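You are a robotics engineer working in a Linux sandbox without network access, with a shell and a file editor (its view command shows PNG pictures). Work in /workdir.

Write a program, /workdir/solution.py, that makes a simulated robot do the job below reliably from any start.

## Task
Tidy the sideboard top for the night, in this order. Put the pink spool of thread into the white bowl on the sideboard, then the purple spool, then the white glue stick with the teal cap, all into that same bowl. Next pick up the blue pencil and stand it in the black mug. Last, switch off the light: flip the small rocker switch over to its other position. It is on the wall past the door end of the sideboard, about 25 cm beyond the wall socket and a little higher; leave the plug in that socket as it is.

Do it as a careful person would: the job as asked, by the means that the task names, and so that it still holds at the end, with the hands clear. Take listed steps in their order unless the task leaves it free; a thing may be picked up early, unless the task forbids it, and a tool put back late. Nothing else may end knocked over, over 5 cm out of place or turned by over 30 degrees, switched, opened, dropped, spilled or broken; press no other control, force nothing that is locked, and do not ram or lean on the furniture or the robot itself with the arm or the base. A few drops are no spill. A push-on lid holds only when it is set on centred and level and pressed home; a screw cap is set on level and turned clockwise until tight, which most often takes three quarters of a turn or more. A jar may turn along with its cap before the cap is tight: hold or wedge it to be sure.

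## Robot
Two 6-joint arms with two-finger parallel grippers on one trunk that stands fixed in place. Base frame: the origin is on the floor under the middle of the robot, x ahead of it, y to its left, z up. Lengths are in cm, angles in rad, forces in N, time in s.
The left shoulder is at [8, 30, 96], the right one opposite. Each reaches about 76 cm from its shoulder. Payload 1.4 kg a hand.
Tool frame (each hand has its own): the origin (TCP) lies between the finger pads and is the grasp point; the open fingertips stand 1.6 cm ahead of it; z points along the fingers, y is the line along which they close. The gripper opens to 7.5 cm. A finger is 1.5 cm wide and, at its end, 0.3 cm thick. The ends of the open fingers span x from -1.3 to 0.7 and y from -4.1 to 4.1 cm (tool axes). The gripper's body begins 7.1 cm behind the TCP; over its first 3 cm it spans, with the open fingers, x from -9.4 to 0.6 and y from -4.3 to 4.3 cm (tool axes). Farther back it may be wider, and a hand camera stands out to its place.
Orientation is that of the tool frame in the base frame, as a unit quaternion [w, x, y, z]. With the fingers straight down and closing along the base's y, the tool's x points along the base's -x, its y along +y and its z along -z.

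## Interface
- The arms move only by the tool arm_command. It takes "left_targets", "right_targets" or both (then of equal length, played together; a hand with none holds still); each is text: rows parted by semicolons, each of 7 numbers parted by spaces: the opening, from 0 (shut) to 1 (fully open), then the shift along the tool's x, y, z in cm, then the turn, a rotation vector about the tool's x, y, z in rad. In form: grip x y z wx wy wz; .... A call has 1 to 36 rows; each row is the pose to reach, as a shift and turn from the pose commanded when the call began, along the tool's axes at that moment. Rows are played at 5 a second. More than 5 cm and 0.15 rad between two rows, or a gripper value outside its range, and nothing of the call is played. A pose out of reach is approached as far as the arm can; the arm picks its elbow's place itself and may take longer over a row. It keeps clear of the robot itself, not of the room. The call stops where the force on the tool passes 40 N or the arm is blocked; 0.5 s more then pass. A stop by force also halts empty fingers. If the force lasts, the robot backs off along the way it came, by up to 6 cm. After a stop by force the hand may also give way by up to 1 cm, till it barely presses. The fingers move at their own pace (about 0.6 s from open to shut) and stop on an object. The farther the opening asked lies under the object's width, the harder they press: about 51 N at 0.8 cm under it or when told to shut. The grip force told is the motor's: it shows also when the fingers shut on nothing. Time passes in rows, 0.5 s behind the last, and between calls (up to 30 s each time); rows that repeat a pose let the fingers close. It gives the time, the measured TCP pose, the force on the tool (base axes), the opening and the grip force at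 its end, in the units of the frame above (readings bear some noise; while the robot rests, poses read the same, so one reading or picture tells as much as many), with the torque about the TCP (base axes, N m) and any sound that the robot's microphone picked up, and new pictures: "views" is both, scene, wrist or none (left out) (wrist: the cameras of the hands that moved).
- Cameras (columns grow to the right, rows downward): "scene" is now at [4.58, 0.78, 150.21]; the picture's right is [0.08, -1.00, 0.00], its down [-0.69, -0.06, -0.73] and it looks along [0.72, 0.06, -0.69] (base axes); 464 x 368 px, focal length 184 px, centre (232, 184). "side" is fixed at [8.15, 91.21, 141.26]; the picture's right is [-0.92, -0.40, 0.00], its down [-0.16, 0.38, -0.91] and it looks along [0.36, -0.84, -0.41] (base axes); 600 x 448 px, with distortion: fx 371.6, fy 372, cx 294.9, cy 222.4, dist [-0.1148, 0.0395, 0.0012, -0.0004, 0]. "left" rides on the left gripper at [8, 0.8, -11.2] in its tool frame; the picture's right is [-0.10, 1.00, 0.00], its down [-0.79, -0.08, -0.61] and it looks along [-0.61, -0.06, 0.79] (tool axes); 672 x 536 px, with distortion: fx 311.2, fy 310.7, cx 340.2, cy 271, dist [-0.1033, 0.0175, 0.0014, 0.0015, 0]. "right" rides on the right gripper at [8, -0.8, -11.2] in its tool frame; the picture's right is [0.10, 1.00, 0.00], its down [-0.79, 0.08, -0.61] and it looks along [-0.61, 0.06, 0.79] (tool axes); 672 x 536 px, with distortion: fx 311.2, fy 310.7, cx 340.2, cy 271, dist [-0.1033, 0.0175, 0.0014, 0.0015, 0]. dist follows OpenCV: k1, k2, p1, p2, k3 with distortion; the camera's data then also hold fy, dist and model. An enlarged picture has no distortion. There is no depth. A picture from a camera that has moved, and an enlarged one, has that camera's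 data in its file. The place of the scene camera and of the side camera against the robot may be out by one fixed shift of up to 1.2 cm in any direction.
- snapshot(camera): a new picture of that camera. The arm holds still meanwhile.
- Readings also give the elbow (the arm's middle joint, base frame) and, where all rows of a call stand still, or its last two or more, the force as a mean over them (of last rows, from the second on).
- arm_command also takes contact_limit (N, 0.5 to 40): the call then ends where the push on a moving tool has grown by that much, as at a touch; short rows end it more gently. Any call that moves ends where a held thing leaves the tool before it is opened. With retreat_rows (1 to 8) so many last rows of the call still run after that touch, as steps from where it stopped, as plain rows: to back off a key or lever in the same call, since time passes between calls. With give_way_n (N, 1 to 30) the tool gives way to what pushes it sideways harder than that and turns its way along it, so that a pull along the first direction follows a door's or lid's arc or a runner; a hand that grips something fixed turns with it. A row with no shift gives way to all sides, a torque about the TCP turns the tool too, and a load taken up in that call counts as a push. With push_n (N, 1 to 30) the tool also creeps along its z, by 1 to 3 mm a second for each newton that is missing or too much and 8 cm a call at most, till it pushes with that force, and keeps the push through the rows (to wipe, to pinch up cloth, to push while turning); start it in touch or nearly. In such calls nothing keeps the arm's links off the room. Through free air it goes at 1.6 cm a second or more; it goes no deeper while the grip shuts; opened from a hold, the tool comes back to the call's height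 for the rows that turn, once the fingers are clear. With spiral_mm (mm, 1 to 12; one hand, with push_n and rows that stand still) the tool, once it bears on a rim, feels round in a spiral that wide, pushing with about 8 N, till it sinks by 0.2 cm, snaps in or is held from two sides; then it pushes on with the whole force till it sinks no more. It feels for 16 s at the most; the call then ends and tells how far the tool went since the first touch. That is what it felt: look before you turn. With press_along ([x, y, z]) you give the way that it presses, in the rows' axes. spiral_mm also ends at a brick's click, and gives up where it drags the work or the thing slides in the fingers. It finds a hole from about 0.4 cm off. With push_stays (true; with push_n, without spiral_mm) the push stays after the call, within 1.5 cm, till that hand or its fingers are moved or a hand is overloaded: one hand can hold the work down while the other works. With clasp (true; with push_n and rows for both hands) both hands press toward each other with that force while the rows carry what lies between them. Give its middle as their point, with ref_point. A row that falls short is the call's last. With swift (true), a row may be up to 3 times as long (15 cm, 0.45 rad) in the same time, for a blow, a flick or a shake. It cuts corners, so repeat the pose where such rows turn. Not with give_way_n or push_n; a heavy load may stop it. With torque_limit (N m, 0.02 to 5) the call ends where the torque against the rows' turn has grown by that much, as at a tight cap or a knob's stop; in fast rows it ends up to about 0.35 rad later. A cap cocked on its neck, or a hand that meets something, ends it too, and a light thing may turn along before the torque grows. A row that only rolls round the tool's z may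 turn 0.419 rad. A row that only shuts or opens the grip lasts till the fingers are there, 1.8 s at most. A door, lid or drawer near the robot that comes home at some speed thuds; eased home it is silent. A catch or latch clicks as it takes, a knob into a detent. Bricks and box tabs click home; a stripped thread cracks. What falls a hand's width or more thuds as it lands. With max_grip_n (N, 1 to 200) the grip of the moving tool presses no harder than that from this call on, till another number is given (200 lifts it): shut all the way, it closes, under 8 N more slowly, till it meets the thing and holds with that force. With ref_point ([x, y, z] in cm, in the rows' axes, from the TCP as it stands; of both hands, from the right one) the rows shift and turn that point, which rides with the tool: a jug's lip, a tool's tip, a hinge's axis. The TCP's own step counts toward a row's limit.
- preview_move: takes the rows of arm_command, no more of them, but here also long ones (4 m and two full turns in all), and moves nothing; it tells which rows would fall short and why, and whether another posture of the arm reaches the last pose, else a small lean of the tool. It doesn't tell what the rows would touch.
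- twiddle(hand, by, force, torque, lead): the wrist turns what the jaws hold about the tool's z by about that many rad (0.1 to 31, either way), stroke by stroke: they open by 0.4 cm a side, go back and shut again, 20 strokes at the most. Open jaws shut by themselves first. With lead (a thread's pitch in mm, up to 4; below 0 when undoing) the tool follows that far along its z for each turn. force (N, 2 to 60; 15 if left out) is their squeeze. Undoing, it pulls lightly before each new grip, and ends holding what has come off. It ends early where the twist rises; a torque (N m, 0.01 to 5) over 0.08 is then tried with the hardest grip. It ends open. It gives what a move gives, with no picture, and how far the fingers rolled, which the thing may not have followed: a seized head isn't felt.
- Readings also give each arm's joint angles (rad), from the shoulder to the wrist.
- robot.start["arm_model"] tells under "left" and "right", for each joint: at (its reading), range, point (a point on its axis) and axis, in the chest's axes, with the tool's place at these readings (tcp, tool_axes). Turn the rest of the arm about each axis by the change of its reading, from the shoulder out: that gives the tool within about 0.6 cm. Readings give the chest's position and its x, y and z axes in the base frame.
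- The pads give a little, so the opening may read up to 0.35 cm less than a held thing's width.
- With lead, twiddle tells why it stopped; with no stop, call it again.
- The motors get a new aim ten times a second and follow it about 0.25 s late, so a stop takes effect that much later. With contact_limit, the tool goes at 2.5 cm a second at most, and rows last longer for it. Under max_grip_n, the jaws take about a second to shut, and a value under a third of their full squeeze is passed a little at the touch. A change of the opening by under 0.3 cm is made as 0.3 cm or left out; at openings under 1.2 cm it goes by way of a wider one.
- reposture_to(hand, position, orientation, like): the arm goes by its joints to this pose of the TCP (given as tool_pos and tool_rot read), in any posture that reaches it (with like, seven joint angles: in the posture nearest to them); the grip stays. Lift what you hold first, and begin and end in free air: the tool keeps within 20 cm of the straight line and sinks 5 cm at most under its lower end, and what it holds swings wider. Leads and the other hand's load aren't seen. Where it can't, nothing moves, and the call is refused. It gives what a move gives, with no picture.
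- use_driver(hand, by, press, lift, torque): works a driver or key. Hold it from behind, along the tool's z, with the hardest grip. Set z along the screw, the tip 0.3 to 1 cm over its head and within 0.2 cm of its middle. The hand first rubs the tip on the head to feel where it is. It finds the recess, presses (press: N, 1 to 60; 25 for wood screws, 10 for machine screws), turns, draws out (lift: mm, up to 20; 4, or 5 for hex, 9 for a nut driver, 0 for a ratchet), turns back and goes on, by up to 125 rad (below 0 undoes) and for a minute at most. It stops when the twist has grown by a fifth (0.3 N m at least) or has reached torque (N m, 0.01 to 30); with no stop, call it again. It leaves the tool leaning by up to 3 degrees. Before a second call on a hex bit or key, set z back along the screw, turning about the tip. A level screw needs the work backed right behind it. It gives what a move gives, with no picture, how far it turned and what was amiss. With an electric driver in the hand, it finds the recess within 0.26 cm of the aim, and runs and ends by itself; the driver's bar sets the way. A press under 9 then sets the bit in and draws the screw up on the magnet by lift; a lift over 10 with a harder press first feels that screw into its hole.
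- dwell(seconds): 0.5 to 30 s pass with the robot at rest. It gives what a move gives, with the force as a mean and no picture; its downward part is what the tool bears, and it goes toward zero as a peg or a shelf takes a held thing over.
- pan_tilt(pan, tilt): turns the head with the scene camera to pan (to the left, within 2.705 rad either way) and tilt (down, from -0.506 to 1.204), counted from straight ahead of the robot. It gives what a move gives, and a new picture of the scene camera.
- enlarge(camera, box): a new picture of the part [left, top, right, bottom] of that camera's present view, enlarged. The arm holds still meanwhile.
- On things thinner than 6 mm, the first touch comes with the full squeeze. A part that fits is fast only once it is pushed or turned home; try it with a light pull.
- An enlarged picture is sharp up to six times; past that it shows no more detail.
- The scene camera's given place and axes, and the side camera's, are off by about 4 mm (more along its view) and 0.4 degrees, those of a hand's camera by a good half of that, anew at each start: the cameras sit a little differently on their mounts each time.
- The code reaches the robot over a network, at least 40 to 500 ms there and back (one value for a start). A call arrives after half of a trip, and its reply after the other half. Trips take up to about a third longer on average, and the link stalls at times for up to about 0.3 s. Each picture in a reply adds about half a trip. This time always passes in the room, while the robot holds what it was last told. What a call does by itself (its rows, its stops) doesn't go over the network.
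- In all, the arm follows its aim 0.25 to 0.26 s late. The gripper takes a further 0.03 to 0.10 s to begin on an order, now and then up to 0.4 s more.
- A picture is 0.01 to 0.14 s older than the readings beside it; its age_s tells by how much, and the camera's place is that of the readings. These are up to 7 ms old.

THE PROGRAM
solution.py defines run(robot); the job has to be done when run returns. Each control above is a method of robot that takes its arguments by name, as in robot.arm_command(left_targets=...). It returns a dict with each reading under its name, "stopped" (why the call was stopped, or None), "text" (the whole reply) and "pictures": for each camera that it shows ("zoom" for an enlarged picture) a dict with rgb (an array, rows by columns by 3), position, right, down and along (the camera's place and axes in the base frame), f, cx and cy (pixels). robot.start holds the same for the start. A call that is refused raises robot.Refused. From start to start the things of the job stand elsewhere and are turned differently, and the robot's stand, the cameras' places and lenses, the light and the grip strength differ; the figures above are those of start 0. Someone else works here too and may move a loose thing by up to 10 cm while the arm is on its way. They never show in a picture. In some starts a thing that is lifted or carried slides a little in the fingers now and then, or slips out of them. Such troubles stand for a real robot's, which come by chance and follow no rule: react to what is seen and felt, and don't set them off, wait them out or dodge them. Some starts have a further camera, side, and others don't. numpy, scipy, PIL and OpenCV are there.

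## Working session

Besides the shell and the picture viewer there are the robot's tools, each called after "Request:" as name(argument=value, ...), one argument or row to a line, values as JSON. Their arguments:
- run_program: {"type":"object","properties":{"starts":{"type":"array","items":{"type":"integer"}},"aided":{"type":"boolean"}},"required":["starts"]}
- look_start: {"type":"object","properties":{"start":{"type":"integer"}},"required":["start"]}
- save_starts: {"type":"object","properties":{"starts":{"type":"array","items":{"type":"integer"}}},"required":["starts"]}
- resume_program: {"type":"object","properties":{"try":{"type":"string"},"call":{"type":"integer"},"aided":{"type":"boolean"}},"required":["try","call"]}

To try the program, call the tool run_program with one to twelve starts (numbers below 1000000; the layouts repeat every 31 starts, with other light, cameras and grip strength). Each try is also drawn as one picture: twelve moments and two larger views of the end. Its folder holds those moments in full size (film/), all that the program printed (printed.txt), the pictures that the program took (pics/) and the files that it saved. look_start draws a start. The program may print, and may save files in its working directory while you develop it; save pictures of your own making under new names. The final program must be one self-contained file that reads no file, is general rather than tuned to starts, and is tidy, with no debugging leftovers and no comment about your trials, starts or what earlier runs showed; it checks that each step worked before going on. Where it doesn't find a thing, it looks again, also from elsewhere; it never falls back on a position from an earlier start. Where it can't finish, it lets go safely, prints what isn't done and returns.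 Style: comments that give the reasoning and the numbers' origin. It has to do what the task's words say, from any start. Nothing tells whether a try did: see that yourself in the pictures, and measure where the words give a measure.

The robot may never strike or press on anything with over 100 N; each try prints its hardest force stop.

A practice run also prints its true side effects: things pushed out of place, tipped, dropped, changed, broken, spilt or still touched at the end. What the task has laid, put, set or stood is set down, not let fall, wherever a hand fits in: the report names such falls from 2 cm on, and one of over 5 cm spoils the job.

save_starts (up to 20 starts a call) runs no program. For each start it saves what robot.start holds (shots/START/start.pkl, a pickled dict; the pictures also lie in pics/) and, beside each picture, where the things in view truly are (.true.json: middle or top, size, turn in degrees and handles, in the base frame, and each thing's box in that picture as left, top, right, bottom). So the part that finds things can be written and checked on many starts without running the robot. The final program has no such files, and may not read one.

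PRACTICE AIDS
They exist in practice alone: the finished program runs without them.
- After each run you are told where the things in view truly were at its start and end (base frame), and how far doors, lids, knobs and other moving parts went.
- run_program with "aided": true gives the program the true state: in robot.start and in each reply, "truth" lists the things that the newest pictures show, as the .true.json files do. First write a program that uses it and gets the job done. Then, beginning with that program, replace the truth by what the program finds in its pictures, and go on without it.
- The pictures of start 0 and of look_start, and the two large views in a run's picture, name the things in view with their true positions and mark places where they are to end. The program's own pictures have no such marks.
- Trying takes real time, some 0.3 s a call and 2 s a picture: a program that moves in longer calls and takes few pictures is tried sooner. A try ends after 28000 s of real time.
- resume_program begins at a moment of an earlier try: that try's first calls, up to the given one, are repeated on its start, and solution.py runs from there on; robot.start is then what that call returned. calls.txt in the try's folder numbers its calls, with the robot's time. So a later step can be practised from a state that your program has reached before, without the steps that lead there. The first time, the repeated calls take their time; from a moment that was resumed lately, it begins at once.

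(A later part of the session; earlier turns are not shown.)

Request:
run_program(
  starts=[1,2,3,4,5,6],
  aided=true,
)

```text
start 1: the program ran to its end; ended at 359 s after 218 calls; force stops 0; side effects: glue stick was let fall 2 cm into its place; picture: runs/007_start1/film.png
truly, at the start (base frame, cm): thread spool middle [49.1, 2.5, 82.1], turned 62.0 degrees; finished blue flower bowl middle [42.8, 15.8, 83.0], turned 3.0 degrees; thread spool middle [43.8, 4.8, 82.1], turned -26.0 degrees; glue stick middle [33.2, 2.7, 84.8], turned 89.0 degrees; pencil middle [32.5, 25.9, 80.4], turned 86.0 degrees; mug middle [41.8, 41.4, 84.7], turned 177.0 degrees; light switch rocker middle [68.4, -30.0, 119.3], turned to 7.0 degrees (shut -7.0, open 7.0); iron heat dial middle [58.8, 14.5, 88.5], turned to 0.0 degrees (shut 0.0, open 270.0); iron middle [58.8, 16.0, 88.2], turned -90.0 degrees; silicone iron rest middle [58.8, 16.0, 80.3], turned -90.0 degrees; iron cord middle [60.8, -7.7, 73.8]; ink pad middle [57.8, 64.0, 80.8], turned -90.0 degrees; iron plug middle [68.8, -6.0, 104.0], turned -90.0 degrees; top sideboard drawer middle [42.2, 62.0, 63.0], slid to 0.0 (shut 0.0, open 30.8)
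truly, at the end (base frame, cm): thread spool middle [46.2, 16.9, 82.6], turned 33.0 degrees; finished blue flower bowl middle [43.1, 17.1, 83.0], turned -3.0 degrees; thread spool middle [42.8, 14.3, 82.6], turned -79.0 degrees; glue stick middle [42.9, 17.1, 82.4], turned -27.0 degrees; pencil middle [32.8, 25.8, 80.4], turned 85.0 degrees; mug middle [41.8, 41.4, 84.7], turned 177.0 degrees; light switch rocker middle [68.4, -30.0, 119.3], turned to -7.0 degrees (shut -7.0, open 7.0); stained plywood gift tag middle [37.8, 84.0, 80.1], turned -81.0 degrees; ink pad middle [57.8, 64.0, 80.8], turned -90.0 degrees
truly, parts that move: light switch rocker turns from -7 (shut) to 7 (open) degrees: 7 at the start, -7 to 7 on the way, -7 at the end; iron heat dial turns from 0 (shut) to 270 (open) degrees: 0 at the start, 0 to 0 on the way, 0 at the end; top sideboard drawer slides from 0 (shut) to 308 (open) mm: 0 at the start, 0 to 0 on the way, 0 at the end; right sideboard door turns from 0 (shut) to 108 (open) degrees: 0 at the start, 0 to 0 on the way, 0 at the end
Setback with the pink spool: the pink spool doesn't stay in one place
Setback with the pencil: the mug is no longer where it was
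Setback with the pencil: the pencil is no longer where it was
Setback with the pencil: the pencil is no longer where it was
Setback with the pencil: the pencil is no longer where it was
Setback with the pencil: the pencil is no longer where it was
Not done: pencil

start 2: the program ran to its end; ended at 249 s after 160 calls; force stops 0; side effects: glue stick was let fall 4 cm into its place; picture: runs/007_start2/film.png
truly, at the start (base frame, cm): thread spool middle [56.3, -13.0, 82.1], turned -148.0 degrees; finished blue flower bowl middle [54.0, 5.0, 83.0], turned 90.0 degrees; thread spool middle [40.0, -3.9, 82.1], turned 145.0 degrees; glue stick middle [42.0, -13.9, 84.8], turned 132.0 degrees; pencil middle [41.8, 26.0, 80.4], turned -119.0 degrees; mug middle [57.1, 31.1, 84.7], turned 123.0 degrees; light switch rocker middle [78.4, -40.0, 119.3], turned to 7.0 degrees (shut -7.0, open 7.0); gift card middle [47.8, 57.0, 80.2], its own corners [[44.5, 63.6, 80.0], [43.6, 50.9, 80.0], [51.1, 50.4, 80.0], [52.0, 63.1, 80.0]], 100% lying open; top sideboard drawer middle [52.2, 52.0, 63.0], slid to 0.0 (shut 0.0, open 30.8); ink pad middle [67.8, 54.0, 80.8], turned -90.0 degrees; iron cord middle [70.8, -17.7, 73.8]; silicone iron rest middle [68.8, 6.0, 80.3], turned -90.0 degrees; iron heat dial middle [68.8, 4.5, 88.5], turned to 0.0 degrees (shut 0.0, open 270.0); iron middle [68.8, 6.0, 88.2], turned -90.0 degrees; iron plug middle [78.8, -16.0, 104.0], turned -90.0 degrees
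truly, at the end (base frame, cm): thread spool middle [55.2, 3.3, 82.6], turned -121.0 degrees; finished blue flower bowl middle [54.0, 5.0, 83.0], turned 90.0 degrees; thread spool middle [52.5, 2.5, 82.6], turned 111.0 degrees; glue stick middle [53.7, 5.1, 82.4], turned 107.0 degrees; pencil middle [60.0, 29.7, 87.9], turned 0.0 degrees; mug middle [57.1, 31.1, 84.7], turned 123.0 degrees; light switch rocker middle [78.4, -40.0, 119.3], turned to 7.0 degrees (shut -7.0, open 7.0); gift card middle [47.8, 57.0, 80.2], its own corners [[44.5, 63.6, 80.0], [43.6, 50.9, 80.0], [51.1, 50.4, 80.0], [52.0, 63.1, 80.0]], 100% lying open
truly, parts that move: light switch rocker turns from -7 (shut) to 7 (open) degrees: 7 at the start, 7 to 7 on the way, 7 at the end; top sideboard drawer slides from 0 (shut) to 308 (open) mm: 0 at the start, 0 to 0 on the way, 0 at the end; iron heat dial turns from 0 (shut) to 270 (open) degrees: 0 at the start, 0 to 0 on the way, 0 at the end; right sideboard door turns from 0 (shut) to 108 (open) degrees: 0 at the start, 0 to 0 on the way, 0 at the end
Setback with the pencil: the pencil is no longer where it was
Setback with the switch: the right arm can't reach [ 64. -40. 121.]
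Setback with the switch: the right arm can't reach [ 64. -40. 121.]
Setback with the switch: the right arm can't reach [ 64. -40. 121.]
Setback with the switch: the right arm can't reach [ 64. -40. 121.]
Not done: light switch

start 3: the program ran to its end; ended at 362 s after 217 calls; force stops 0; side effects: none; picture: runs/007_start3/film.png
truly, at the start (base frame, cm): thread spool middle [37.2, -7.3, 82.1], turned 98.0 degrees; finished blue flower bowl middle [46.1, 11.7, 83.0], turned -100.0 degrees; thread spool middle [43.8, -0.9, 82.1], turned 66.0 degrees; glue stick middle [50.5, -5.1, 84.8], turned -168.0 degrees; pencil middle [34.0, 18.1, 80.4], turned 88.0 degrees; mug middle [46.5, 35.1, 84.7], turned -143.0 degrees; light switch rocker middle [73.4, -35.0, 119.3], turned to 7.0 degrees (shut -7.0, open 7.0); iron heat dial middle [63.8, 9.5, 88.5], turned to 0.0 degrees (shut 0.0, open 270.0); silicone iron rest middle [63.8, 11.0, 80.3], turned -90.0 degrees; iron middle [63.8, 11.0, 88.2], turned -90.0 degrees; gift card middle [42.8, 62.0, 80.2], its own corners [[39.5, 68.6, 80.0], [38.6, 55.9, 80.0], [46.1, 55.4, 80.0], [47.0, 68.1, 80.0]], 100% lying open; iron cord middle [65.8, -12.7, 73.8]; ink pad middle [62.8, 59.0, 80.8], turned -90.0 degrees; top sideboard drawer middle [47.2, 57.0, 63.0], slid to 0.0 (shut 0.0, open 30.8); iron plug middle [73.8, -11.0, 104.0], turned -90.0 degrees
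truly, at the end (base frame, cm): thread spool middle [48.4, 11.7, 82.6], turned 147.0 degrees; finished blue flower bowl middle [46.1, 11.7, 83.0], turned -100.0 degrees; thread spool middle [45.1, 11.4, 81.9], turned 36.0 degrees; glue stick middle [51.2, -4.6, 84.8], turned -172.0 degrees; pencil middle [49.8, 36.6, 87.8], turned 11.0 degrees; mug middle [46.5, 35.1, 84.7], turned -143.0 degrees; light switch rocker middle [73.4, -35.0, 119.3], turned to -7.0 degrees (shut -7.0, open 7.0); ink pad middle [62.8, 59.0, 80.8], turned -90.0 degrees
truly, parts that move: light switch rocker turns from -7 (shut) to 7 (open) degrees: 7 at the start, -7 to 7 on the way, -7 at the end; iron heat dial turns from 0 (shut) to 270 (open) degrees: 0 at the start, 0 to 0 on the way, 0 at the end; top sideboard drawer slides from 0 (shut) to 308 (open) mm: 0 at the start, 0 to 0 on the way, 0 at the end; right sideboard door turns from 0 (shut) to 108 (open) degrees: 0 at the start, 0 to 0 on the way, 0 at the end
Setback with the glue stick: the bowl is no longer where it was
Setback with the glue stick: the bowl is no longer where it was
Setback with the glue stick: the bowl is no longer where it was
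Setback with the glue stick: the bowl is no longer where it was
Setback with the glue stick: the bowl is no longer where it was
Not done: glue stick

start 4: the program ran to its end; ended at 235 s after 149 calls; force stops 0; side effects: thread spool was let fall 3 cm into its place; picture: runs/007_start4/film.png
truly, at the start (base frame, cm): thread spool middle [53.8, -2.4, 82.1], turned -87.0 degrees; finished blue flower bowl middle [49.0, 10.0, 83.0], turned 90.0 degrees; thread spool middle [36.0, -9.2, 82.1], turned 113.0 degrees; glue stick middle [45.3, -4.3, 84.8], turned -140.0 degrees; pencil middle [40.2, 28.9, 80.4], turned -27.0 degrees; mug middle [47.0, 42.4, 84.7], turned 93.0 degrees; light switch rocker middle [73.4, -35.0, 119.3], turned to 7.0 degrees (shut -7.0, open 7.0); iron heat dial middle [63.8, 9.5, 88.5], turned to 0.0 degrees (shut 0.0, open 270.0); silicone iron rest middle [63.8, 11.0, 80.3], turned -90.0 degrees; iron middle [63.8, 11.0, 88.2], turned -90.0 degrees; gift card middle [42.8, 62.0, 80.2], its own corners [[39.5, 68.6, 80.0], [38.6, 55.9, 80.0], [46.1, 55.4, 80.0], [47.0, 68.1, 80.0]], 100% lying open; iron cord middle [65.8, -12.7, 73.8]; ink pad middle [62.8, 59.0, 80.8], turned -90.0 degrees; top sideboard drawer middle [47.2, 57.0, 63.0], slid to 0.0 (shut 0.0, open 30.8); iron plug middle [73.8, -11.0, 104.0], turned -90.0 degrees
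truly, at the end (base frame, cm): thread spool middle [51.1, -1.1, 81.4], turned -119.0 degrees; finished blue flower bowl middle [49.0, 10.0, 83.0], turned 90.0 degrees; thread spool middle [52.0, 9.6, 82.6], turned 154.0 degrees; glue stick middle [49.3, 9.7, 82.4], turned 177.0 degrees; pencil middle [49.0, 41.2, 87.9], turned 11.0 degrees; mug middle [47.0, 42.4, 84.7], turned 93.0 degrees; light switch rocker middle [73.4, -35.0, 119.3], turned to -7.0 degrees (shut -7.0, open 7.0); gift card middle [42.8, 62.0, 80.2], its own corners [[39.5, 68.6, 80.0], [38.6, 55.9, 80.0], [46.1, 55.4, 80.0], [47.0, 68.1, 80.0]], 100% lying open; ink pad middle [62.8, 59.0, 80.8], turned -90.0 degrees
truly, parts that move: light switch rocker turns from -7 (shut) to 7 (open) degrees: 7 at the start, -7 to 7 on the way, -7 at the end; iron heat dial turns from 0 (shut) to 270 (open) degrees: 0 at the start, 0 to 0 on the way, 0 at the end; top sideboard drawer slides from 0 (shut) to 308 (open) mm: 0 at the start, 0 to 0 on the way, 0 at the end; right sideboard door turns from 0 (shut) to 108 (open) degrees: 0 at the start, 0 to 0 on the way, 0 at the end
Setback with the pink spool: the pink spool met something on its way into the bowl
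Setback with the pink spool: there is no free way to grasp the pink spool
Setback with the pink spool: there is no free way to grasp the pink spool
Setback with the pink spool: there is no free way to grasp the pink spool
Setback with the pink spool: there is no free way to grasp the pink spool
Not done: pink spool

start 5: the program ran to its end; ended at 299 s after 156 calls; force stops 0; side effects: none; picture: runs/007_start5/film.png
truly, at the start (base frame, cm): thread spool middle [34.4, -4.6, 82.1], turned 68.0 degrees; finished blue flower bowl middle [41.3, 7.7, 83.0], turned -165.0 degrees; thread spool middle [40.4, -12.9, 82.1], turned -141.0 degrees; glue stick middle [29.1, -6.7, 84.8], turned -64.0 degrees; pencil middle [35.9, 28.0, 80.4], turned -106.0 degrees; mug middle [47.6, 33.7, 84.7], turned -135.0 degrees; light switch rocker middle [68.4, -40.0, 119.3], turned to 7.0 degrees (shut -7.0, open 7.0); gift card middle [37.8, 57.0, 80.2], its own corners [[34.5, 63.6, 80.0], [33.6, 50.9, 80.0], [41.1, 50.4, 80.0], [42.0, 63.1, 80.0]], 100% lying open; iron cord middle [60.8, -17.7, 73.8]; ink pad middle [57.8, 54.0, 80.8], turned -90.0 degrees; silicone iron rest middle [58.8, 6.0, 80.3], turned -90.0 degrees; iron heat dial middle [58.8, 4.5, 88.5], turned to 0.0 degrees (shut 0.0, open 270.0); iron middle [58.8, 6.0, 88.2], turned -90.0 degrees; top sideboard drawer middle [42.2, 52.0, 63.0], slid to 0.0 (shut 0.0, open 30.8); iron plug middle [68.8, -16.0, 104.0], turned -90.0 degrees; craft stamp middle [59.8, 66.0, 83.9], turned -90.0 degrees
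truly, at the end (base frame, cm): thread spool middle [43.5, 8.3, 82.6], turned 126.0 degrees; finished blue flower bowl middle [41.3, 7.7, 83.0], turned -165.0 degrees; thread spool middle [43.2, 5.5, 82.6], turned -171.0 degrees; glue stick middle [41.2, 7.5, 82.4], turned -12.0 degrees; pencil middle [50.8, 35.0, 87.9], turned 3.0 degrees; mug middle [47.6, 33.7, 84.7], turned -135.0 degrees; light switch rocker middle [68.4, -40.0, 119.3], turned to -7.0 degrees (shut -7.0, open 7.0); gift card middle [37.8, 57.0, 80.2], its own corners [[34.5, 63.6, 80.0], [33.6, 50.9, 80.0], [41.1, 50.4, 80.0], [42.0, 63.1, 80.0]], 100% lying open; ink pad middle [57.8, 54.0, 80.8], turned -90.0 degrees; iron plug middle [68.8, -16.0, 104.0], turned -90.0 degrees; iron cord middle [60.8, -17.7, 73.8]
truly, parts that move: light switch rocker turns from -7 (shut) to 7 (open) degrees: 7 at the start, -7 to 7 on the way, -7 at the end; iron heat dial turns from 0 (shut) to 270 (open) degrees: 0 at the start, 0 to 0 on the way, 0 at the end; top sideboard drawer slides from 0 (shut) to 308 (open) mm: 0 at the start, 0 to 0 on the way, 0 at the end; right sideboard door turns from 0 (shut) to 108 (open) degrees: 0 at the start, 0 to 0 on the way, 0 at the end
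Setback with the pink spool: the pink spool met something on its way into the bowl
All done.

start 6: the program ran to its end; ended at 210 s after 123 calls; force stops 0; side effects: none; picture: runs/007_start6/film.png
truly, at the start (base frame, cm): thread spool middle [45.3, -6.0, 82.1], turned 40.0 degrees; finished blue flower bowl middle [52.4, 13.7, 83.0], turned -89.0 degrees; thread spool middle [47.8, 1.7, 82.1], turned -59.0 degrees; glue stick middle [40.5, 15.0, 84.8], turned 69.0 degrees; pencil middle [42.9, 29.4, 80.4], turned -54.0 degrees; mug middle [62.4, 33.5, 84.7], turned 143.0 degrees; light switch rocker middle [78.4, -35.0, 119.3], turned to 7.0 degrees (shut -7.0, open 7.0); gift card middle [47.8, 62.0, 80.2], its own corners [[44.5, 68.6, 80.0], [43.6, 55.9, 80.0], [51.1, 55.4, 80.0], [52.0, 68.1, 80.0]], 100% lying open; iron heat dial middle [68.8, 9.5, 88.5], turned to 0.0 degrees (shut 0.0, open 270.0); silicone iron rest middle [68.8, 11.0, 80.3], turned -90.0 degrees; iron middle [68.8, 11.0, 88.2], turned -90.0 degrees; iron cord middle [70.8, -12.7, 73.8]; top sideboard drawer middle [52.2, 57.0, 63.0], slid to 0.0 (shut 0.0, open 30.8); ink pad middle [67.8, 59.0, 80.8], turned -90.0 degrees
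truly, at the end (base frame, cm): thread spool middle [53.7, 13.2, 82.6], turned 42.0 degrees; finished blue flower bowl middle [52.4, 13.7, 83.0], turned -89.0 degrees; thread spool middle [51.8, 16.7, 82.6], turned -35.0 degrees; glue stick middle [51.1, 13.5, 82.7], turned 29.0 degrees; pencil middle [65.6, 32.0, 87.7], turned 170.0 degrees; mug middle [62.4, 33.5, 84.7], turned 143.0 degrees; light switch rocker middle [78.4, -35.0, 119.3], turned to -7.0 degrees (shut -7.0, open 7.0); gift card middle [47.8, 62.0, 80.2], its own corners [[44.5, 68.6, 80.0], [43.6, 55.9, 80.0], [51.1, 55.4, 80.0], [52.0, 68.1, 80.0]], 100% lying open; stained plywood gift tag middle [47.8, 79.0, 80.1], turned -81.0 degrees
truly, parts that move: light switch rocker turns from -7 (shut) to 7 (open) degrees: 7 at the start, -7 to 7 on the way, -7 at the end; iron heat dial turns from 0 (shut) to 270 (open) degrees: 0 at the start, 0 to 0 on the way, 0 at the end; top sideboard drawer slides from 0 (shut) to 308 (open) mm: 0 at the start, 0 to 0 on the way, 0 at the end; right sideboard door turns from 0 (shut) to 108 (open) degrees: 0 at the start, 0 to 0 on the way, 0 at the end
All done.
```

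```bash
cd /workdir; cat > tr.sh <<'EOF'
#!/bin/bash
# tr.sh run from to : compact trace
awk -v a=$2 -v b=$3 '{ if (match($0,/^\[ *[0-9]+/)) n=substr($0,2,RLENGTH-1)+0; if (n>=a && n<=b) print }' runs/$1/trace.txt | grep -v 'snapshot\|enlarge\|pan_tilt' | sed -e 's/ t= *[0-9.]*\]/]/; s/  */ /g; s/ax\[0\. 0\. 1\.\] //; s/(0\.[0-9]s)//; s/ gf=[0-9.]*//; s/stopped in //; s/(left hand)//; s/(right hand)//; s/contact_limit/cl/' | cut -c1-190
EOF
chmod +x tr.sh; for s in 1 2 3 4 5 6; do echo "== $s"; grep -h 'MOVED\|SETBACK\|=====' runs/007_start$s/trace.txt | sed 's/  */ /g' | cut -c1-150; done
```

```text
== 1
[ 9 t= 11.9] ======== pink spool
[ 85 t= 121.8] MOVED pink spool [44.9, 16.3, 83.0] [45.5, 16.3, 82.6] z [80.3, 85.7] [80.5, 84.8] tilt 0
[ 91 t= 130.8] ======== purple spool
[ 99 t= 144.8] MOVED purple spool [43.8, 4.8, 82.1] [43.5, 4.8, 82.1] z [80.0, 84.3] [80.0, 84.3] tilt 0
[108 t= 161.0] MOVED purple spool [42.0, 14.6, 82.9] [41.6, 14.4, 82.6] z [80.5, 85.3] [80.5, 84.8] tilt 0
[113 t= 169.6] ======== glue stick
[125 t= 190.3] MOVED glue stick [33.2, 2.7, 84.8] [33.0, 2.9, 84.8] z [80.0, 89.7] [80.0, 89.7] tilt 0
[130 t= 201.2] MOVED pink spool [45.5, 16.3, 82.6] [45.7, 16.8, 82.6] z [80.5, 84.8] [80.5, 84.8] tilt 0
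[130 t= 201.2] MOVED purple spool [41.6, 14.4, 82.6] [41.6, 15.0, 82.6] z [80.5, 84.8] [80.5, 84.8] tilt 0
[130 t= 201.2] MOVED bowl [42.8, 15.8, 83.0] [42.9, 16.4, 83.0] z [80.0, 86.1] [80.0, 86.1] tilt 0
[131 t= 202.9] MOVED pink spool [45.7, 16.8, 82.6] [45.9, 17.3, 82.6] z [80.5, 84.8] [80.5, 84.8] tilt 0
[131 t= 202.9] MOVED purple spool [41.6, 15.0, 82.6] [41.8, 15.9, 82.6] z [80.5, 84.8] [80.5, 84.8] tilt 0
[131 t= 202.9] MOVED bowl [42.9, 16.4, 83.0] [43.1, 17.1, 83.0] z [80.0, 86.1] [80.0, 86.1] tilt 0
[132 t= 204.5] MOVED pink spool [45.9, 17.3, 82.6] [46.2, 16.9, 82.6] z [80.5, 84.8] [80.5, 84.8] tilt 0
[132 t= 204.5] MOVED purple spool [41.8, 15.9, 82.6] [42.8, 14.3, 82.6] z [80.5, 84.8] [80.5, 84.8] tilt 0
[132 t= 204.5] MOVED glue stick [42.2, 18.9, 85.0] [42.9, 17.1, 82.4] z [80.2, 89.8] [80.2, 84.7] tilt 82
[138 t= 214.3] ======== pencil
[153 t= 242.7] SETBACK confirm_vessel the mug is no longer where it was
[157 t= 257.5] MOVED pencil [32.8, 25.8, 80.8] [32.8, 25.8, 80.4] z [80.1, 81.5] [80.0, 80.8] tilt 0
[167 t= 275.2] SETBACK descend the pencil is no longer where it was
[177 t= 293.1] SETBACK descend the pencil is no longer where it was
[187 t= 311.1] SETBACK descend the pencil is no longer where it was
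[197 t= 329.0] SETBACK descend the pencil is no longer where it was
== 2
[ 9 t= 11.6] ======== pink spool
[ 36 t= 49.0] MOVED pink spool [54.7, 3.9, 84.0] [54.9, 4.3, 82.6] z [81.7, 86.4] [80.5, 84.8] tilt 0
[ 42 t= 58.0] ======== purple spool
[ 59 t= 91.6] MOVED purple spool [51.8, 6.3, 84.1] [51.5, 6.5, 82.6] z [81.7, 86.6] [80.5, 84.8] tilt 0
[ 64 t= 99.9] ======== glue stick
[ 85 t= 134.8] MOVED purple spool [51.5, 6.5, 82.6] [51.0, 5.7, 82.6] z [80.5, 84.8] [80.5, 84.8] tilt 0
[ 86 t= 136.1] MOVED pink spool [54.9, 4.3, 82.6] [55.2, 3.3, 82.6] z [80.5, 84.8] [80.5, 84.8] tilt 0
[ 86 t= 136.1] MOVED purple spool [51.0, 5.7, 82.6] [52.5, 2.5, 82.6] z [80.5, 84.8] [80.5, 84.8] tilt 0
[ 86 t= 136.1] MOVED glue stick [51.4, 7.0, 87.0] [53.7, 5.1, 82.4] z [82.7, 91.3] [80.5, 84.4] tilt 82
[ 92 t= 144.8] ======== pencil
[ 95 t= 153.1] MOVED pencil [41.8, 26.0, 80.4] [42.7, 20.0, 80.4] z [80.0, 80.8] [80.0, 80.8] tilt 0
[ 98 t= 155.8] SETBACK descend the pencil is no longer where it was
[127 t= 212.5] MOVED pencil [60.1, 29.8, 89.0] [60.0, 29.7, 87.9] z [80.6, 97.4] [80.6, 95.1] tilt 56
[148 t= 242.5] SETBACK travel the right arm can't reach [ 64. -40. 121.]
[151 t= 244.0] SETBACK travel the right arm can't reach [ 64. -40. 121.]
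[154 t= 245.4] SETBACK travel the right arm can't reach [ 64. -40. 121.]
[157 t= 246.9] SETBACK travel the right arm can't reach [ 64. -40. 121.]
== 3
[ 9 t= 11.6] ======== pink spool
[ 28 t= 45.3] MOVED pink spool [47.1, 11.7, 83.1] [47.9, 11.7, 82.6] z [80.4, 85.7] [80.5, 84.8] tilt 0
[ 34 t= 54.7] ======== purple spool
[ 56 t= 94.4] MOVED pink spool [47.9, 11.7, 82.6] [48.4, 11.7, 82.6] z [80.5, 84.8] [80.5, 84.8] tilt 0
[ 56 t= 94.4] MOVED purple spool [43.4, 13.2, 83.2] [44.5, 11.0, 81.9] z [80.5, 85.9] [80.5, 83.3] tilt 90
[ 57 t= 96.7] MOVED purple spool [44.5, 11.0, 81.9] [45.1, 11.4, 81.9] z [80.5, 83.3] [80.0, 83.8] tilt 90
[ 62 t= 103.6] ======== glue stick
[ 79 t= 129.7] SETBACK confirm_vessel the bowl is no longer where it was
[ 82 t= 138.5] MOVED glue stick [50.5, -4.7, 85.8] [50.6, -4.7, 84.8] z [80.9, 90.7] [80.0, 89.7] tilt 0
[ 84 t= 144.4] MOVED glue stick [50.6, -4.7, 84.8] [50.7, -5.0, 84.8] z [80.0, 89.7] [80.0, 89.7] tilt 0
[100 t= 166.3] SETBACK confirm_vessel the bowl is no longer where it was
[103 t= 175.3] MOVED glue stick [50.8, -4.8, 85.6] [50.9, -4.9, 84.9] z [80.7, 90.5] [80.0, 89.7] tilt 0
[124 t= 206.8] SETBACK confirm_vessel the bowl is no longer where it was
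[127 t= 215.6] MOVED glue stick [50.9, -4.7, 85.3] [51.0, -4.7, 84.8] z [80.4, 90.1] [80.0, 89.7] tilt 0
[150 t= 249.0] SETBACK confirm_vessel the bowl is no longer where it was
[153 t= 257.9] MOVED glue stick [50.9, -4.7, 85.4] [51.1, -4.9, 84.8] z [80.5, 90.3] [80.0, 89.7] tilt 0
[171 t= 286.3] SETBACK confirm_vessel the bowl is no longer where it was
[174 t= 295.1] MOVED glue stick [51.1, -4.7, 85.4] [51.2, -4.6, 84.8] z [80.5, 90.3] [80.0, 89.7] tilt 0
[179 t= 302.1] ======== pencil
[197 t= 335.5] MOVED pencil [50.1, 36.7, 89.2] [49.8, 36.6, 87.8] z [80.7, 97.7] [80.6, 95.0] tilt 55
== 4
[ 9 t= 12.5] ======== pink spool
[ 40 t= 54.9] SETBACK place the pink spool met something on its way into the bowl
[ 43 t= 60.8] MOVED pink spool [53.1, -2.3, 86.7] [51.1, -1.1, 81.4] z [84.5, 89.0] [79.5, 83.3] tilt 90
[ 60 t= 76.4] ======== purple spool
[ 81 t= 118.5] MOVED purple spool [50.6, 9.8, 83.0] [51.3, 9.8, 82.6] z [80.4, 85.6] [80.5, 84.8] tilt 0
[ 87 t= 128.7] ======== glue stick
[105 t= 162.1] MOVED purple spool [51.3, 9.8, 82.6] [52.0, 9.6, 82.6] z [80.5, 84.8] [80.5, 84.8] tilt 0
[105 t= 162.1] MOVED glue stick [47.4, 10.9, 85.0] [49.3, 9.7, 82.4] z [80.4, 89.5] [80.0, 84.8] tilt 82
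[111 t= 172.1] ======== pencil
[129 t= 205.8] MOVED pencil [47.8, 41.3, 89.5] [49.0, 41.2, 87.9] z [81.0, 97.9] [80.6, 95.1] tilt 55
== 5
[ 9 t= 13.9] ======== pink spool
[ 27 t= 45.8] SETBACK place the pink spool met something on its way into the bowl
[ 30 t= 54.4] MOVED pink spool [34.5, -4.4, 83.1] [34.7, -4.3, 82.1] z [80.9, 85.3] [80.0, 84.3] tilt 0
[ 39 t= 71.0] MOVED pink spool [34.7, -4.3, 82.1] [36.0, -11.4, 82.1] z [80.0, 84.3] [80.0, 84.3] tilt 0
[ 61 t= 111.8] MOVED pink spool [42.7, 7.8, 82.8] [43.4, 8.4, 82.6] z [80.4, 85.3] [80.5, 84.8] tilt 0
[ 67 t= 122.1] ======== purple spool
[ 82 t= 154.0] MOVED purple spool [39.9, 5.9, 83.2] [39.4, 5.4, 82.6] z [80.6, 85.8] [80.5, 84.8] tilt 0
[ 88 t= 163.8] ======== glue stick
[107 t= 204.4] MOVED purple spool [39.4, 5.4, 82.6] [43.2, 5.5, 82.6] z [80.5, 84.8] [80.5, 84.8] tilt 0
[107 t= 204.4] MOVED glue stick [38.8, 8.6, 85.4] [41.2, 7.5, 82.4] z [80.8, 90.1] [80.0, 84.8] tilt 82
[112 t= 213.5] ======== pencil
[137 t= 266.5] MOVED pencil [50.7, 35.1, 89.0] [50.8, 35.0, 87.9] z [80.6, 97.5] [80.6, 95.2] tilt 56
== 6
[ 9 t= 11.6] ======== pink spool
[ 29 t= 46.6] MOVED pink spool [53.4, 13.4, 83.7] [53.6, 13.2, 82.6] z [81.3, 86.1] [80.5, 84.8] tilt 0
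[ 35 t= 55.8] ======== purple spool
[ 56 t= 93.7] MOVED purple spool [51.0, 16.5, 84.0] [51.1, 16.4, 82.6] z [81.8, 86.2] [80.5, 84.8] tilt 0
[ 62 t= 102.6] ======== glue stick
[ 78 t= 134.5] MOVED purple spool [51.1, 16.4, 82.6] [51.7, 16.6, 82.7] z [80.5, 84.8] [80.5, 84.9] tilt 2
[ 78 t= 134.5] MOVED glue stick [50.0, 13.1, 85.4] [50.8, 13.5, 82.9] z [80.9, 89.9] [80.5, 85.3] tilt 76
[ 79 t= 136.8] MOVED glue stick [50.8, 13.5, 82.9] [51.1, 13.5, 82.7] z [80.5, 85.3] [80.4, 85.0] tilt 78
[ 84 t= 143.7] ======== pencil
[103 t= 179.9] MOVED pencil [66.0, 31.8, 89.3] [65.6, 32.0, 87.7] z [80.7, 97.9] [80.5, 95.0] tilt 55
```

```bash
cd /workdir; ./tr.sh 007_start1 9 24 | head -48; echo; ./tr.sh 007_start1 126 167 | grep -v '^ '
```

```text
[ 9] switch: [ 69.81 -29.82 119.46] ax[ 1. -0.01 0. ] s0.88 err[1.41 0.18 0.16] 
[ 9] switch: [ 69.81 -29.82 119.46] ax[ 1. -0.01 0. ] s0.88 err[1.41 0.18 0.16] lean=0.8304415186333217 
[ 9] ======== pink spool
[ 12] survey missing=[]
 bowl: [43.65 16.35 83.05] s0.88 err[0.85 0.55 0.05]
 mug: [44.25 41.85 84.75] s0.61 err[0.6 0.56 0.05]
 pink spool: [49.85 3.08 82.15] s0.91 err[0.75 0.58 0.05]
 purple spool: [44.54 5.38 82.15] s0.91 err[0.74 0.58 0.05]
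 glue stick: [33.87 3.37 84.85] s0.93 err[0.67 0.67 0.05]
 pencil: [33.34 26.82 80.4 ] ax[ 0.08 1. -0. ] s1.00 err[0.84 0.92 0. ]
 floor 80.00 bias [0. 0. 0.] 
[ 12] plan_grasp left [49.57 3.19 82.9 ] yt(-20, 40) $1.69 
[ 12] travel left [49.57 3.19 89.9 ] yt(-20, 40)
[ 13] l rows=23 pos=[49.32 3.45 90.15] F=[-3. 3. 0.] open=5.2 
[ 14] look twist=[-0.88 0.09 -2.69] yt(-21, 40) 
[ 15] size_up pink spool: [49.03 2.44 82.38] s0.90 err[-0.07 -0.06 0.28] from pink spool: [49.23 2.34 82.15] ax[0. 0. 1.] s0.89 err[ 0.13 -0.16 0.05] 
[ 15] inspect
 bowl: [42.83 15.71 83.28] s0.88 err[ 0.03 -0.09 0.28]
 mug: [43.43 41.21 84.98] s0.61 err[-0.23 -0.09 0.28]
 pink spool: [49.03 2.44 82.38] s0.90 err[-0.07 -0.06 0.28]
 purple spool: [43.72 4.74 82.38] s0.91 err[-0.08 -0.06 0.28]
 glue stick: [33.04 2.72 85.08] s0.93 err[-0.16 0.02 0.28]
 pencil: [32.52 26.18 80.63] ax[ 0.08 1. -0. ] s1.00 err[0.02 0.28 0.23]
 floor 80.23 bias [-0.82 -0.64 0.23] 
[ 15] descend left [48.74 2.54 83.13] yt(-20, 40) $1.69
[ 16] l rows=3 pos=[49. 2.32 89.6 ] F=[-3. 1. 2.] open=5.2 
[ 17] l rows=5 pos=[48.77 2.53 85.57] F=[-1. 1. 2.] open=5.2 
[ 18] look twist=[-0.76 0.07 -2.81] yt(-20, 40) 
[ 18] descend -> False held=None 
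[ 19] l rows=6 pos=[48.4 2.72 88.44] F=[ 1. 1. -3.] open=5.2 
[ 19] plan_grasp right [50.77 0.99 82.29] yt(36, 30) $1.09 (1.1s)
[ 19] travel right [50.77 0.99 89.29] yt(36, 30)
[ 20] l rows=25 pos=[ 24.61 55.03 105.22] F=[-1. -2. -1.] open=5.2 
[ 21] r rows=18 pos=[50.91 0.46 90. ] F=[-6. -5. -1.] open=5.2 
[ 22] look twist=[ 0.28 1.31 -4.36] yt(35, 30) 
[ 23] size_up pink spool: [48.74 3.08 82.79] s0.95 err[-0.36 0.58 0.69] from pink spool: [48.93 3.35 82.38] ax[0. 0. 1.] s0.94 err[-0.17 0.85 0.28] 
[ 23] inspect
 bowl: [42.23 15.56 83.69] s0.73 err[-0.57 -0.24 0.69]
 mug: [43. 41.43 85.39] s0.61 err[-0.66 0.14 0.69]
 pink spool: [48.74 3.08 82.79] s0.95 err[-0.36 0.58 0.69]
 purple spool: [43.45 5.33 82.79] s0.93 err[-0.35 0.53 0.69]
 glue stick: [32.61 2.95 85.49] s0.93 err[-0.59 0.25 0.69]
 pencil: [32.08 26.4 81.04] ax[ 0.08 1. -0. ] s1.00 err[-0.42 0.5 0.64]
 floor 80.64 bias [-1.25 -0.42 0.64] 
[ 23] plan_grasp right [48.46 3.19 83.54] yt(-20, 40) $3.19 
[ 23] travel right [48.46 3.19 90.54] yt(-20, 40)
[ 24] r rows=11 pos=[48.84 3.49 90.82] F=[2. 1. 1.] open=5.2 

[126] r rows=8 pos=[32.61 3. 91.11] F=[-0. -1. -2.] open=2.36 inhand-err[ 0.42 -0.34 -0.04] z[85.6, 95.4] 
[126] descend -> True held=('glue stick', Thing(centre=array([-0.22, -0. , 0.63]), axis=array([-0.18, 0. , -0.98]), score=1.0)) 
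[126] place
[126] travel right [40.85 18.34 93.34] yt(32, 50)
[127] r rows=13 pos=[40.85 17.94 94.36] F=[-3. -6. -2.] open=2.36 inhand-err[ 0.88 -0.66 0.23] z[88.5, 98.2] 
[128] look twist=[ 0.25 2.13 -6.27] yt(33, 49) 
[128] confirm 1.29 bowl: [43.38 17.56 83.05] s0.92 err[0.58 1.76 0.05] 
[129] r rows=4 pos=[41.73 19.45 92.65] F=[-6. -7. -2.] open=2.36 inhand-err[ 0.87 -0.68 0.24] z[86.8, 96.4] 
[130] MOVED pink spool [45.5, 16.3, 82.6] [45.7, 16.8, 82.6] z [80.5, 84.8] [80.5, 84.8] tilt 0
[130] MOVED purple spool [41.6, 14.4, 82.6] [41.6, 15.0, 82.6] z [80.5, 84.8] [80.5, 84.8] tilt 0
[130] MOVED bowl [42.8, 15.8, 83.0] [42.9, 16.4, 83.0] z [80.0, 86.1] [80.0, 86.1] tilt 0
[130] r rows=15 pos=[41.81 19.7 87.38] F=[-1. -2. 2.] open=2.36 inhand-err[ 0.82 -0.74 0.18] z[81.6, 91.2] {'cl': 12} 
[131] MOVED pink spool [45.7, 16.8, 82.6] [45.9, 17.3, 82.6] z [80.5, 84.8] [80.5, 84.8] tilt 0
[131] MOVED purple spool [41.6, 15.0, 82.6] [41.8, 15.9, 82.6] z [80.5, 84.8] [80.5, 84.8] tilt 0
[131] MOVED bowl [42.9, 16.4, 83.0] [43.1, 17.1, 83.0] z [80.0, 86.1] [80.0, 86.1] tilt 0
[131] r rows=7 pos=[41.74 19.44 86.09] F=[-1. -2. -0.] open=2.36 inhand-err[ 0.98 -0.7 0.16] z[80.2, 89.8] {'cl': 6} STOP row 6 : touch; the commanded pose now lies on the row's line, as far
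[132] MOVED pink spool [45.9, 17.3, 82.6] [46.2, 16.9, 82.6] z [80.5, 84.8] [80.5, 84.8] tilt 0
[132] MOVED purple spool [41.8, 15.9, 82.6] [42.8, 14.3, 82.6] z [80.5, 84.8] [80.5, 84.8] tilt 0
[132] MOVED glue stick [42.2, 18.9, 85.0] [42.9, 17.1, 82.4] z [80.2, 89.8] [80.2, 84.7] tilt 82
[132] r rows=4 pos=[41.75 19.68 86.44] F=[-2. -3. -1.] open=3.44 
[133] r rows=8 pos=[41.62 19.35 91.95] F=[ 1. 0. -2.] open=3.44 
[134] r rows=3 pos=[41.63 19.36 91.96] F=[-0. -0. -3.] open=3.44 
[135] r rows=24 pos=[ 36.69 -40.02 101.29] F=[ 3. -0. 1.] open=3.44 
[138] survey missing=[]
[138] put_away glue stick -> True (5.5s)
[138] ======== pencil
[138] plan_grasp left [32. 23.38 81.71] yt(-95, 10) $7.53 
[138] travel left [32. 23.38 88.71] yt(-95, 10)
[139] l rows=24 pos=[32.19 23.56 89.04] F=[-0. 1. 2.] open=3.2 
[140] look twist=[-0.21 0.94 -3.16] yt(-94, 8) 
[140] inspect
[140] descend left [32.32 21.92 81.46] yt(-95, 10) $7.53
[141] l rows=4 pos=[32.16 22.09 87.3 ] F=[-4. 1. -1.] open=3.2 
[142] l rows=5 pos=[32.6 21.82 84.12] F=[ 1. -1. 2.] open=3.2 
[143] l rows=3 pos=[32.19 21.9 83.8 ] F=[ 2. 1. -0.] open=3.2 
[144] look twist=[-0.46 1.35 -2.94] yt(-95, 9) 
[145] l rows=4 pos=[32.33 21.54 82.92] F=[-0. -1. 2.] open=3.2 
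[146] l rows=8 pos=[32.08 21.61 81.62] F=[-2. 2. 1.] open=3.16 {'cl': 7} STOP row 6 : touch; the commanded pose now lies on the row's line, as far along as the tool got 
[147] l rows=4 pos=[32.08 21.56 81.63] F=[-0. 1. 1.] open=0.6 
[148] l rows=8 pos=[32.19 21.54 88.21] F=[ 0. 0. -2.] open=0.72 inhand-err[ 0.66 -0.26 -0.09] z[86.5, 87.4] 
[148] descend -> True held=('pencil', Thing(centre=array([3.76, 0. , 0.65]), axis=array([-0.98, 0. , 0.18]), score=1.0)) 
[148] place
[148] travel left [ 44.48 42.14 104.05] yt(61, 86)
[149] l rows=22 pos=[45.2 32.91 99.12] F=[ 1. -1. -0.] open=0.6 inhand-err[ 0.44 -0.19 -0.18] z[92.1, 100.9] 
[150] l rows=21 pos=[ 44.56 42.09 104.53] F=[ 1. -1. 2.] open=0.6 inhand-err[ 0.24 -0.05 -0.06] z[92.0, 109.0] 
[151] look twist=[ 0.15 -0.72 -3.52] yt(60, 88) 
[153] SETBACK confirm_vessel the mug is no longer where it was
[153] travel left [32.29 21.57 88.62] yt(-95, 10)
[154] l rows=21 pos=[44.63 32.81 98.76] F=[-1. 0. 0.] open=0.6 inhand-err[ 0.55 -0.01 -0.26] z[91.9, 100.5] 
[155] l rows=21 pos=[32.25 21.82 88.42] F=[-4. 1. -1.] open=0.6 inhand-err[ 0.75 -0.18 -0.3 ] z[86.6, 88.0] 
[156] l rows=11 pos=[32.6 21.43 81.87] F=[0. 1. 2.] open=0.6 inhand-err[ 0.73 -0.17 -0.36] z[80.1, 81.5] {'cl': 12} 
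[157] MOVED pencil [32.8, 25.8, 80.8] [32.8, 25.8, 80.4] z [80.1, 81.5] [80.0, 80.8] tilt 0
[157] l rows=4 pos=[32.6 21.41 81.87] F=[ 0. -0. 1.] open=3.0 
[158] l rows=8 pos=[31.99 21.78 87.89] F=[ 1. -1. -2.] open=3.0 
[159] l rows=24 pos=[ 25.15 55.04 104.63] F=[ 0. 2. -0.] open=3.0 
[162] survey missing=[]
[162] plan_grasp left [32.76 22.06 81.62] yt(-95, 10) $10.60 
[162] travel left [32.76 22.06 88.62] yt(-95, 10)
[163] l rows=24 pos=[33.17 22.23 89.2 ] F=[0. 2. 1.] open=3.28 
[164] look twist=[-0.46 1.08 -3.15] yt(-94, 8) 
[164] inspect
[164] descend left [32.6 21.41 81.62] yt(-95, 10) $10.60
[165] l rows=4 pos=[32.54 21.48 87.56] F=[3. 0. 2.] open=3.28 
[166] l rows=5 pos=[32.67 21.24 84.23] F=[ 0. -0. 3.] open=3.28 
[167] look twist=[-0.41 1.15 -3.01] yt(-96, 10) 
[167] SETBACK descend the pencil is no longer where it was
```

```bash
cd /workdir; ./tr.sh 007_start4 24 47| grep -v '^ '; echo;  ./tr.sh 007_start2 26 37| grep -v '^ '; ./tr.sh 007_start2 76 87| grep -v '^ ';  ./tr.sh 007_start2 136 148| grep -v '^ '
```

```text
[ 24] r rows=3 pos=[54.5 -0.25 82.85] F=[1. 3. 6.] open=5.19 
[ 25] r rows=4 pos=[55.3 -0.22 82.96] F=[-2. -1. 4.] open=2.28 
[ 26] r rows=8 pos=[55.13 -0.06 88.02] F=[-3. -3. -3.] open=2.28 inhand-err[ 2.58 -1.32 -1.17] z[84.8, 89.2] 
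[ 26] descend -> True held=('pink spool', Thing(centre=array([-0.18, -0. , 0.9 ]), axis=array([-0.49, 0. , -0.87]), score=1.0)) 
[ 26] place
[ 26] travel right [52.24 9.87 91.54] yt(2, 50)
[ 27] r rows=13 pos=[52.37 10.12 94.06] F=[1. 1. 2.] open=2.28 inhand-err[ 2.36 -1.55 -0.25] z[89.2, 94.6] 
[ 28] look twist=[ 0.11 4.07 -2.97] yt(3, 52) 
[ 28] confirm 3.08 bowl: [52.65 12.15 83.05] s0.91 err[3.65 2.15 0.05] 
[ 28] travel right [54.35 12.12 91.54] yt(2, 50)
[ 29] r rows=4 pos=[54.16 12.17 91.07] F=[-7. -9. -2.] open=2.28 inhand-err[ 2.57 -1.4 -0.35] z[86.3, 91.6] 
[ 30] look twist=[ 0.24 4.05 -2.95] yt(2, 50) 
[ 32] confirm 4.09 bowl: [49.05 10.2 83.05] s0.91 err[0.05 0.2 0.05] 
[ 32] travel right [50.83 10.16 91.54] yt(3, 40)
[ 33] r rows=7 pos=[50.76 10.19 91.12] F=[-3. -4. -0.] open=2.28 inhand-err[ 2.19 -1.41 -0.58] z[87.2, 92.0] 
[ 34] look twist=[ 0.94 4.31 -2.14] yt(2, 39) 
[ 36] confirm 1.57 bowl: [50.55 9.75 83.05] s0.91 err[ 1.55 -0.25 0.05] 
[ 37] r rows=4 pos=[52.23 9.67 91.07] F=[-7. -6. -1.] open=2.28 inhand-err[ 2.25 -1.42 -0.6 ] z[87.0, 91.9] 
[ 38] r rows=16 pos=[52.22 9.74 91.06] F=[-4. -4. -0.] open=2.28 inhand-err[ 2.22 -1.4 -0.47] z[87.0, 91.9] {'cl': 12} STOP row 4 : touch; the commanded pose now lies on the row's line, as f
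[ 39] r rows=16 pos=[52.11 9.7 91.02] F=[-11. -10. -3.] open=2.28 inhand-err[ 2.2 -1.44 -0.48] z[87.0, 91.9] {'cl': 12} STOP row 3 : touch; the commanded pose now lies on the row's line, as 
[ 40] r rows=3 pos=[52.49 9.78 92.03] F=[-7. -7. -2.] open=2.28 inhand-err[ 2.26 -1.44 -0.56] z[88.0, 92.9] 
[ 40] SETBACK place the pink spool met something on its way into the bowl
[ 40] travel right [54.76 -0.12 89.9 ] yt(30, 30)
[ 41] r rows=9 pos=[54.65 -0.21 88.7 ] F=[-2. -0. -1.] open=2.28 inhand-err[ 2.49 -1. -1.34] z[85.7, 90.2] 
[ 42] r rows=10 pos=[54.51 -0.27 87.5 ] F=[ 6. 4. -0.] open=2.28 inhand-err[ 2.53 -1.05 -1.24] z[84.5, 89.0] {'cl': 12} STOP row 4 : touch; the commanded pose now lies on the row's line, as 
[ 43] MOVED pink spool [53.1, -2.3, 86.7] [51.1, -1.1, 81.4] z [84.5, 89.0] [79.5, 83.3] tilt 90
[ 43] r rows=4 pos=[54.6 -0.22 87.51] F=[5. 2. 1.] open=3.78 
[ 44] r rows=4 pos=[54.9 -0.09 90.19] F=[-3. -2. -2.] open=3.78 
[ 45] r rows=18 pos=[ 36.33 -40.18 101.08] F=[ 5. -0. 3.] open=3.78 

[ 26] r rows=8 pos=[ 55.77 -13.96 88.19] F=[ 0. 0. -3.] open=2.58 inhand-err[-0.26 0.59 0.04] z[85.7, 90.0] 
[ 26] descend -> True held=('pink spool', Thing(centre=array([ 0.01, -0. , 0.54]), axis=array([-0.5 , 0. , -0.87]), score=1.0)) 
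[ 26] place
[ 26] travel right [54.91 3.62 90.93] yt(55, 40)
[ 27] r rows=12 pos=[55.23 3.3 92.14] F=[-6. -4. -1.] open=2.58 inhand-err[-0.95 0.74 -0.37] z[90.2, 95.0] 
[ 28] look twist=[ 1.57 -4.46 1.19] yt(55, 40) 
[ 28] confirm 0.90 bowl: [53.7 3. 82.6] s0.80 err[-0.3 -2. -0.4] 
[ 29] r rows=4 pos=[54.28 2.97 89.46] F=[ 2. 2. -1.] open=2.58 inhand-err[-0.26 1.17 0.25] z[86.7, 91.4] 
[ 30] r rows=3 pos=[55.35 2.91 91.02] F=[8. 5. 2.] open=2.58 inhand-err[-0.48 1.1 0.15] z[88.5, 93.2] 
[ 31] r rows=3 pos=[55.17 2.72 90.63] F=[6. 4. 2.] open=2.58 inhand-err[-0.47 1.12 0.14] z[88.1, 92.8] 
[ 32] r rows=3 pos=[54.76 2.58 89.67] F=[ 1. 0. -0.] open=2.58 inhand-err[-0.52 0.99 0.1 ] z[87.2, 91.8] 
[ 33] r rows=3 pos=[54.92 2.67 90.25] F=[-6. -4. -1.] open=2.58 inhand-err[-0.39 0.99 0.09] z[87.7, 92.4] 
[ 34] r rows=15 pos=[54.83 2.89 84.17] F=[6. 2. 1.] open=2.58 inhand-err[-0.55 0.68 -0. ] z[81.7, 86.4] {'cl': 12} 
[ 35] r rows=6 pos=[54.85 2.86 84.12] F=[ 6. 3. -0.] open=2.58 inhand-err[-0.53 0.71 0.05] z[81.7, 86.4] {'cl': 6} STOP row 3 : touch; the commanded pose now lies on the row's line, as far a
[ 36] MOVED pink spool [54.7, 3.9, 84.0] [54.9, 4.3, 82.6] z [81.7, 86.4] [80.5, 84.8] tilt 0
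[ 36] r rows=4 pos=[54.88 2.85 84.1 ] F=[-0. -1. 1.] open=3.77 
[ 37] r rows=8 pos=[54.76 2.61 89.17] F=[ 2. 2. -2.] open=3.77 
[ 76] r rows=3 pos=[ 42.07 -14.61 85.01] F=[ 4. 1. -1.] open=4.88 
[ 77] r rows=4 pos=[ 42.08 -14.63 85.03] F=[ 3. 1. -0.] open=2.37 
[ 78] r rows=8 pos=[ 41.78 -14.82 91.84] F=[ 0. 0. -2.] open=2.37 inhand-err[-0.11 0.8 -0.21] z[86.7, 96.5] 
[ 78] descend -> True held=('glue stick', Thing(centre=array([-0.05, -0. , 0.48]), axis=array([-0.17, 0. , -0.98]), score=1.0)) 
[ 78] place
[ 78] travel right [53.78 6.86 92.53] yt(16, 60)
[ 79] r rows=15 pos=[53.64 6.42 93.52] F=[-7. -8. -2.] open=2.37 inhand-err[-0.67 0.82 -1.4 ] z[90.2, 98.9] 
[ 80] look twist=[-1.47 -4.08 3.48] yt(16, 59) 
[ 80] confirm 2.01 bowl: [52.4 3.58 82.75] s0.91 err[-1.6 -1.42 -0.25] 
[ 81] r rows=4 pos=[52.13 6.28 90.61] F=[ 8. 7. -1.] open=2.37 inhand-err[-0.5 0.86 -1.28] z[87.1, 95.9] 
[ 82] r rows=3 pos=[52.1 6.19 92.03] F=[ 3. 4. -1.] open=2.37 inhand-err[-0.69 0.94 -1.32] z[88.7, 97.4] 
[ 83] r rows=13 pos=[51.92 5.87 88.08] F=[2. 1. 1.] open=2.37 inhand-err[-0.6 0.99 -1.39] z[84.8, 93.4] {'cl': 12} 
[ 84] r rows=5 pos=[51.87 5.87 86.69] F=[-5. -5. -0.] open=2.37 inhand-err[-0.65 1. -1.48] z[83.4, 92.1] {'cl': 12} 
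[ 85] MOVED purple spool [51.5, 6.5, 82.6] [51.0, 5.7, 82.6] z [80.5, 84.8] [80.5, 84.8] tilt 0
[ 85] r rows=5 pos=[52.09 6.16 85.93] F=[ 1. -0. 2.] open=2.37 inhand-err[-0.66 1. -1.38] z[82.7, 91.3] {'cl': 6} 
[ 86] MOVED pink spool [54.9, 4.3, 82.6] [55.2, 3.3, 82.6] z [80.5, 84.8] [80.5, 84.8] tilt 0
[ 86] MOVED purple spool [51.0, 5.7, 82.6] [52.5, 2.5, 82.6] z [80.5, 84.8] [80.5, 84.8] tilt 0
[ 86] MOVED glue stick [51.4, 7.0, 87.0] [53.7, 5.1, 82.4] z [82.7, 91.3] [80.5, 84.4] tilt 82
[ 86] r rows=4 pos=[52.07 6.17 85.88] F=[-2. -2. 0.] open=3.45 
[ 87] r rows=8 pos=[51.89 5.78 90.72] F=[-2. -2. -4.] open=3.45 
[136] r rows=13 pos=[ 63.42 -39.82 121.53] F=[ 6. -1. 5.] open=0.0 
[137] look twist=[ 0.11 -7.19 0.92] yt(0, 79) 
[138] switch: [ 80.63 -39.83 117.05] ax[1. 0. 0.] s0.90 err[ 2.23 0.17 -2.25] 
[139] r rows=11 pos=[ 73.19 -39.87 117.82] F=[-5. -0. -1.] open=0.0 
[140] r rows=4 pos=[ 75.22 -39.61 118.53] F=[-10. 2. -2.] open=0.0 
[141] r rows=3 pos=[ 75.27 -39.72 118.39] F=[ 3. -1. 1.] open=0.0 
[142] r rows=3 pos=[ 75.32 -39.7 117.96] F=[-4. 1. 0.] open=0.0 
[143] r rows=11 pos=[ 78.71 -40. 118.68] F=[ 6. -1. 3.] open=0.0 {'cl': 18} 
[144] r rows=10 pos=[ 67.85 -39.28 115.5 ] F=[ 3. -0. -2.] open=0.0 
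[145] r rows=17 pos=[ 36.54 -40.17 101.44] F=[-1. 1. -3.] open=0.0 
[147] switch: [ 80.04 -41.06 118.96] ax[1. 0. 0.] s0.82 err[ 1.64 -1.06 -0.34] 
[148] switch: [ 77.55 -39.74 120.25] ax[1. 0. 0.] s0.86 err[-0.85 0.26 0.95] 
[148] switch: [ 77.55 -39.74 120.25] ax[1. 0. 0.] s0.86 err[-0.85 0.26 0.95] lean=0.6567814246662149 
[148] press
[148] travel right [ 63.55 -39.79 121.25] yt(0, 75)
[148] SETBACK travel the right arm can't reach [ 64. -40. 121.]
```

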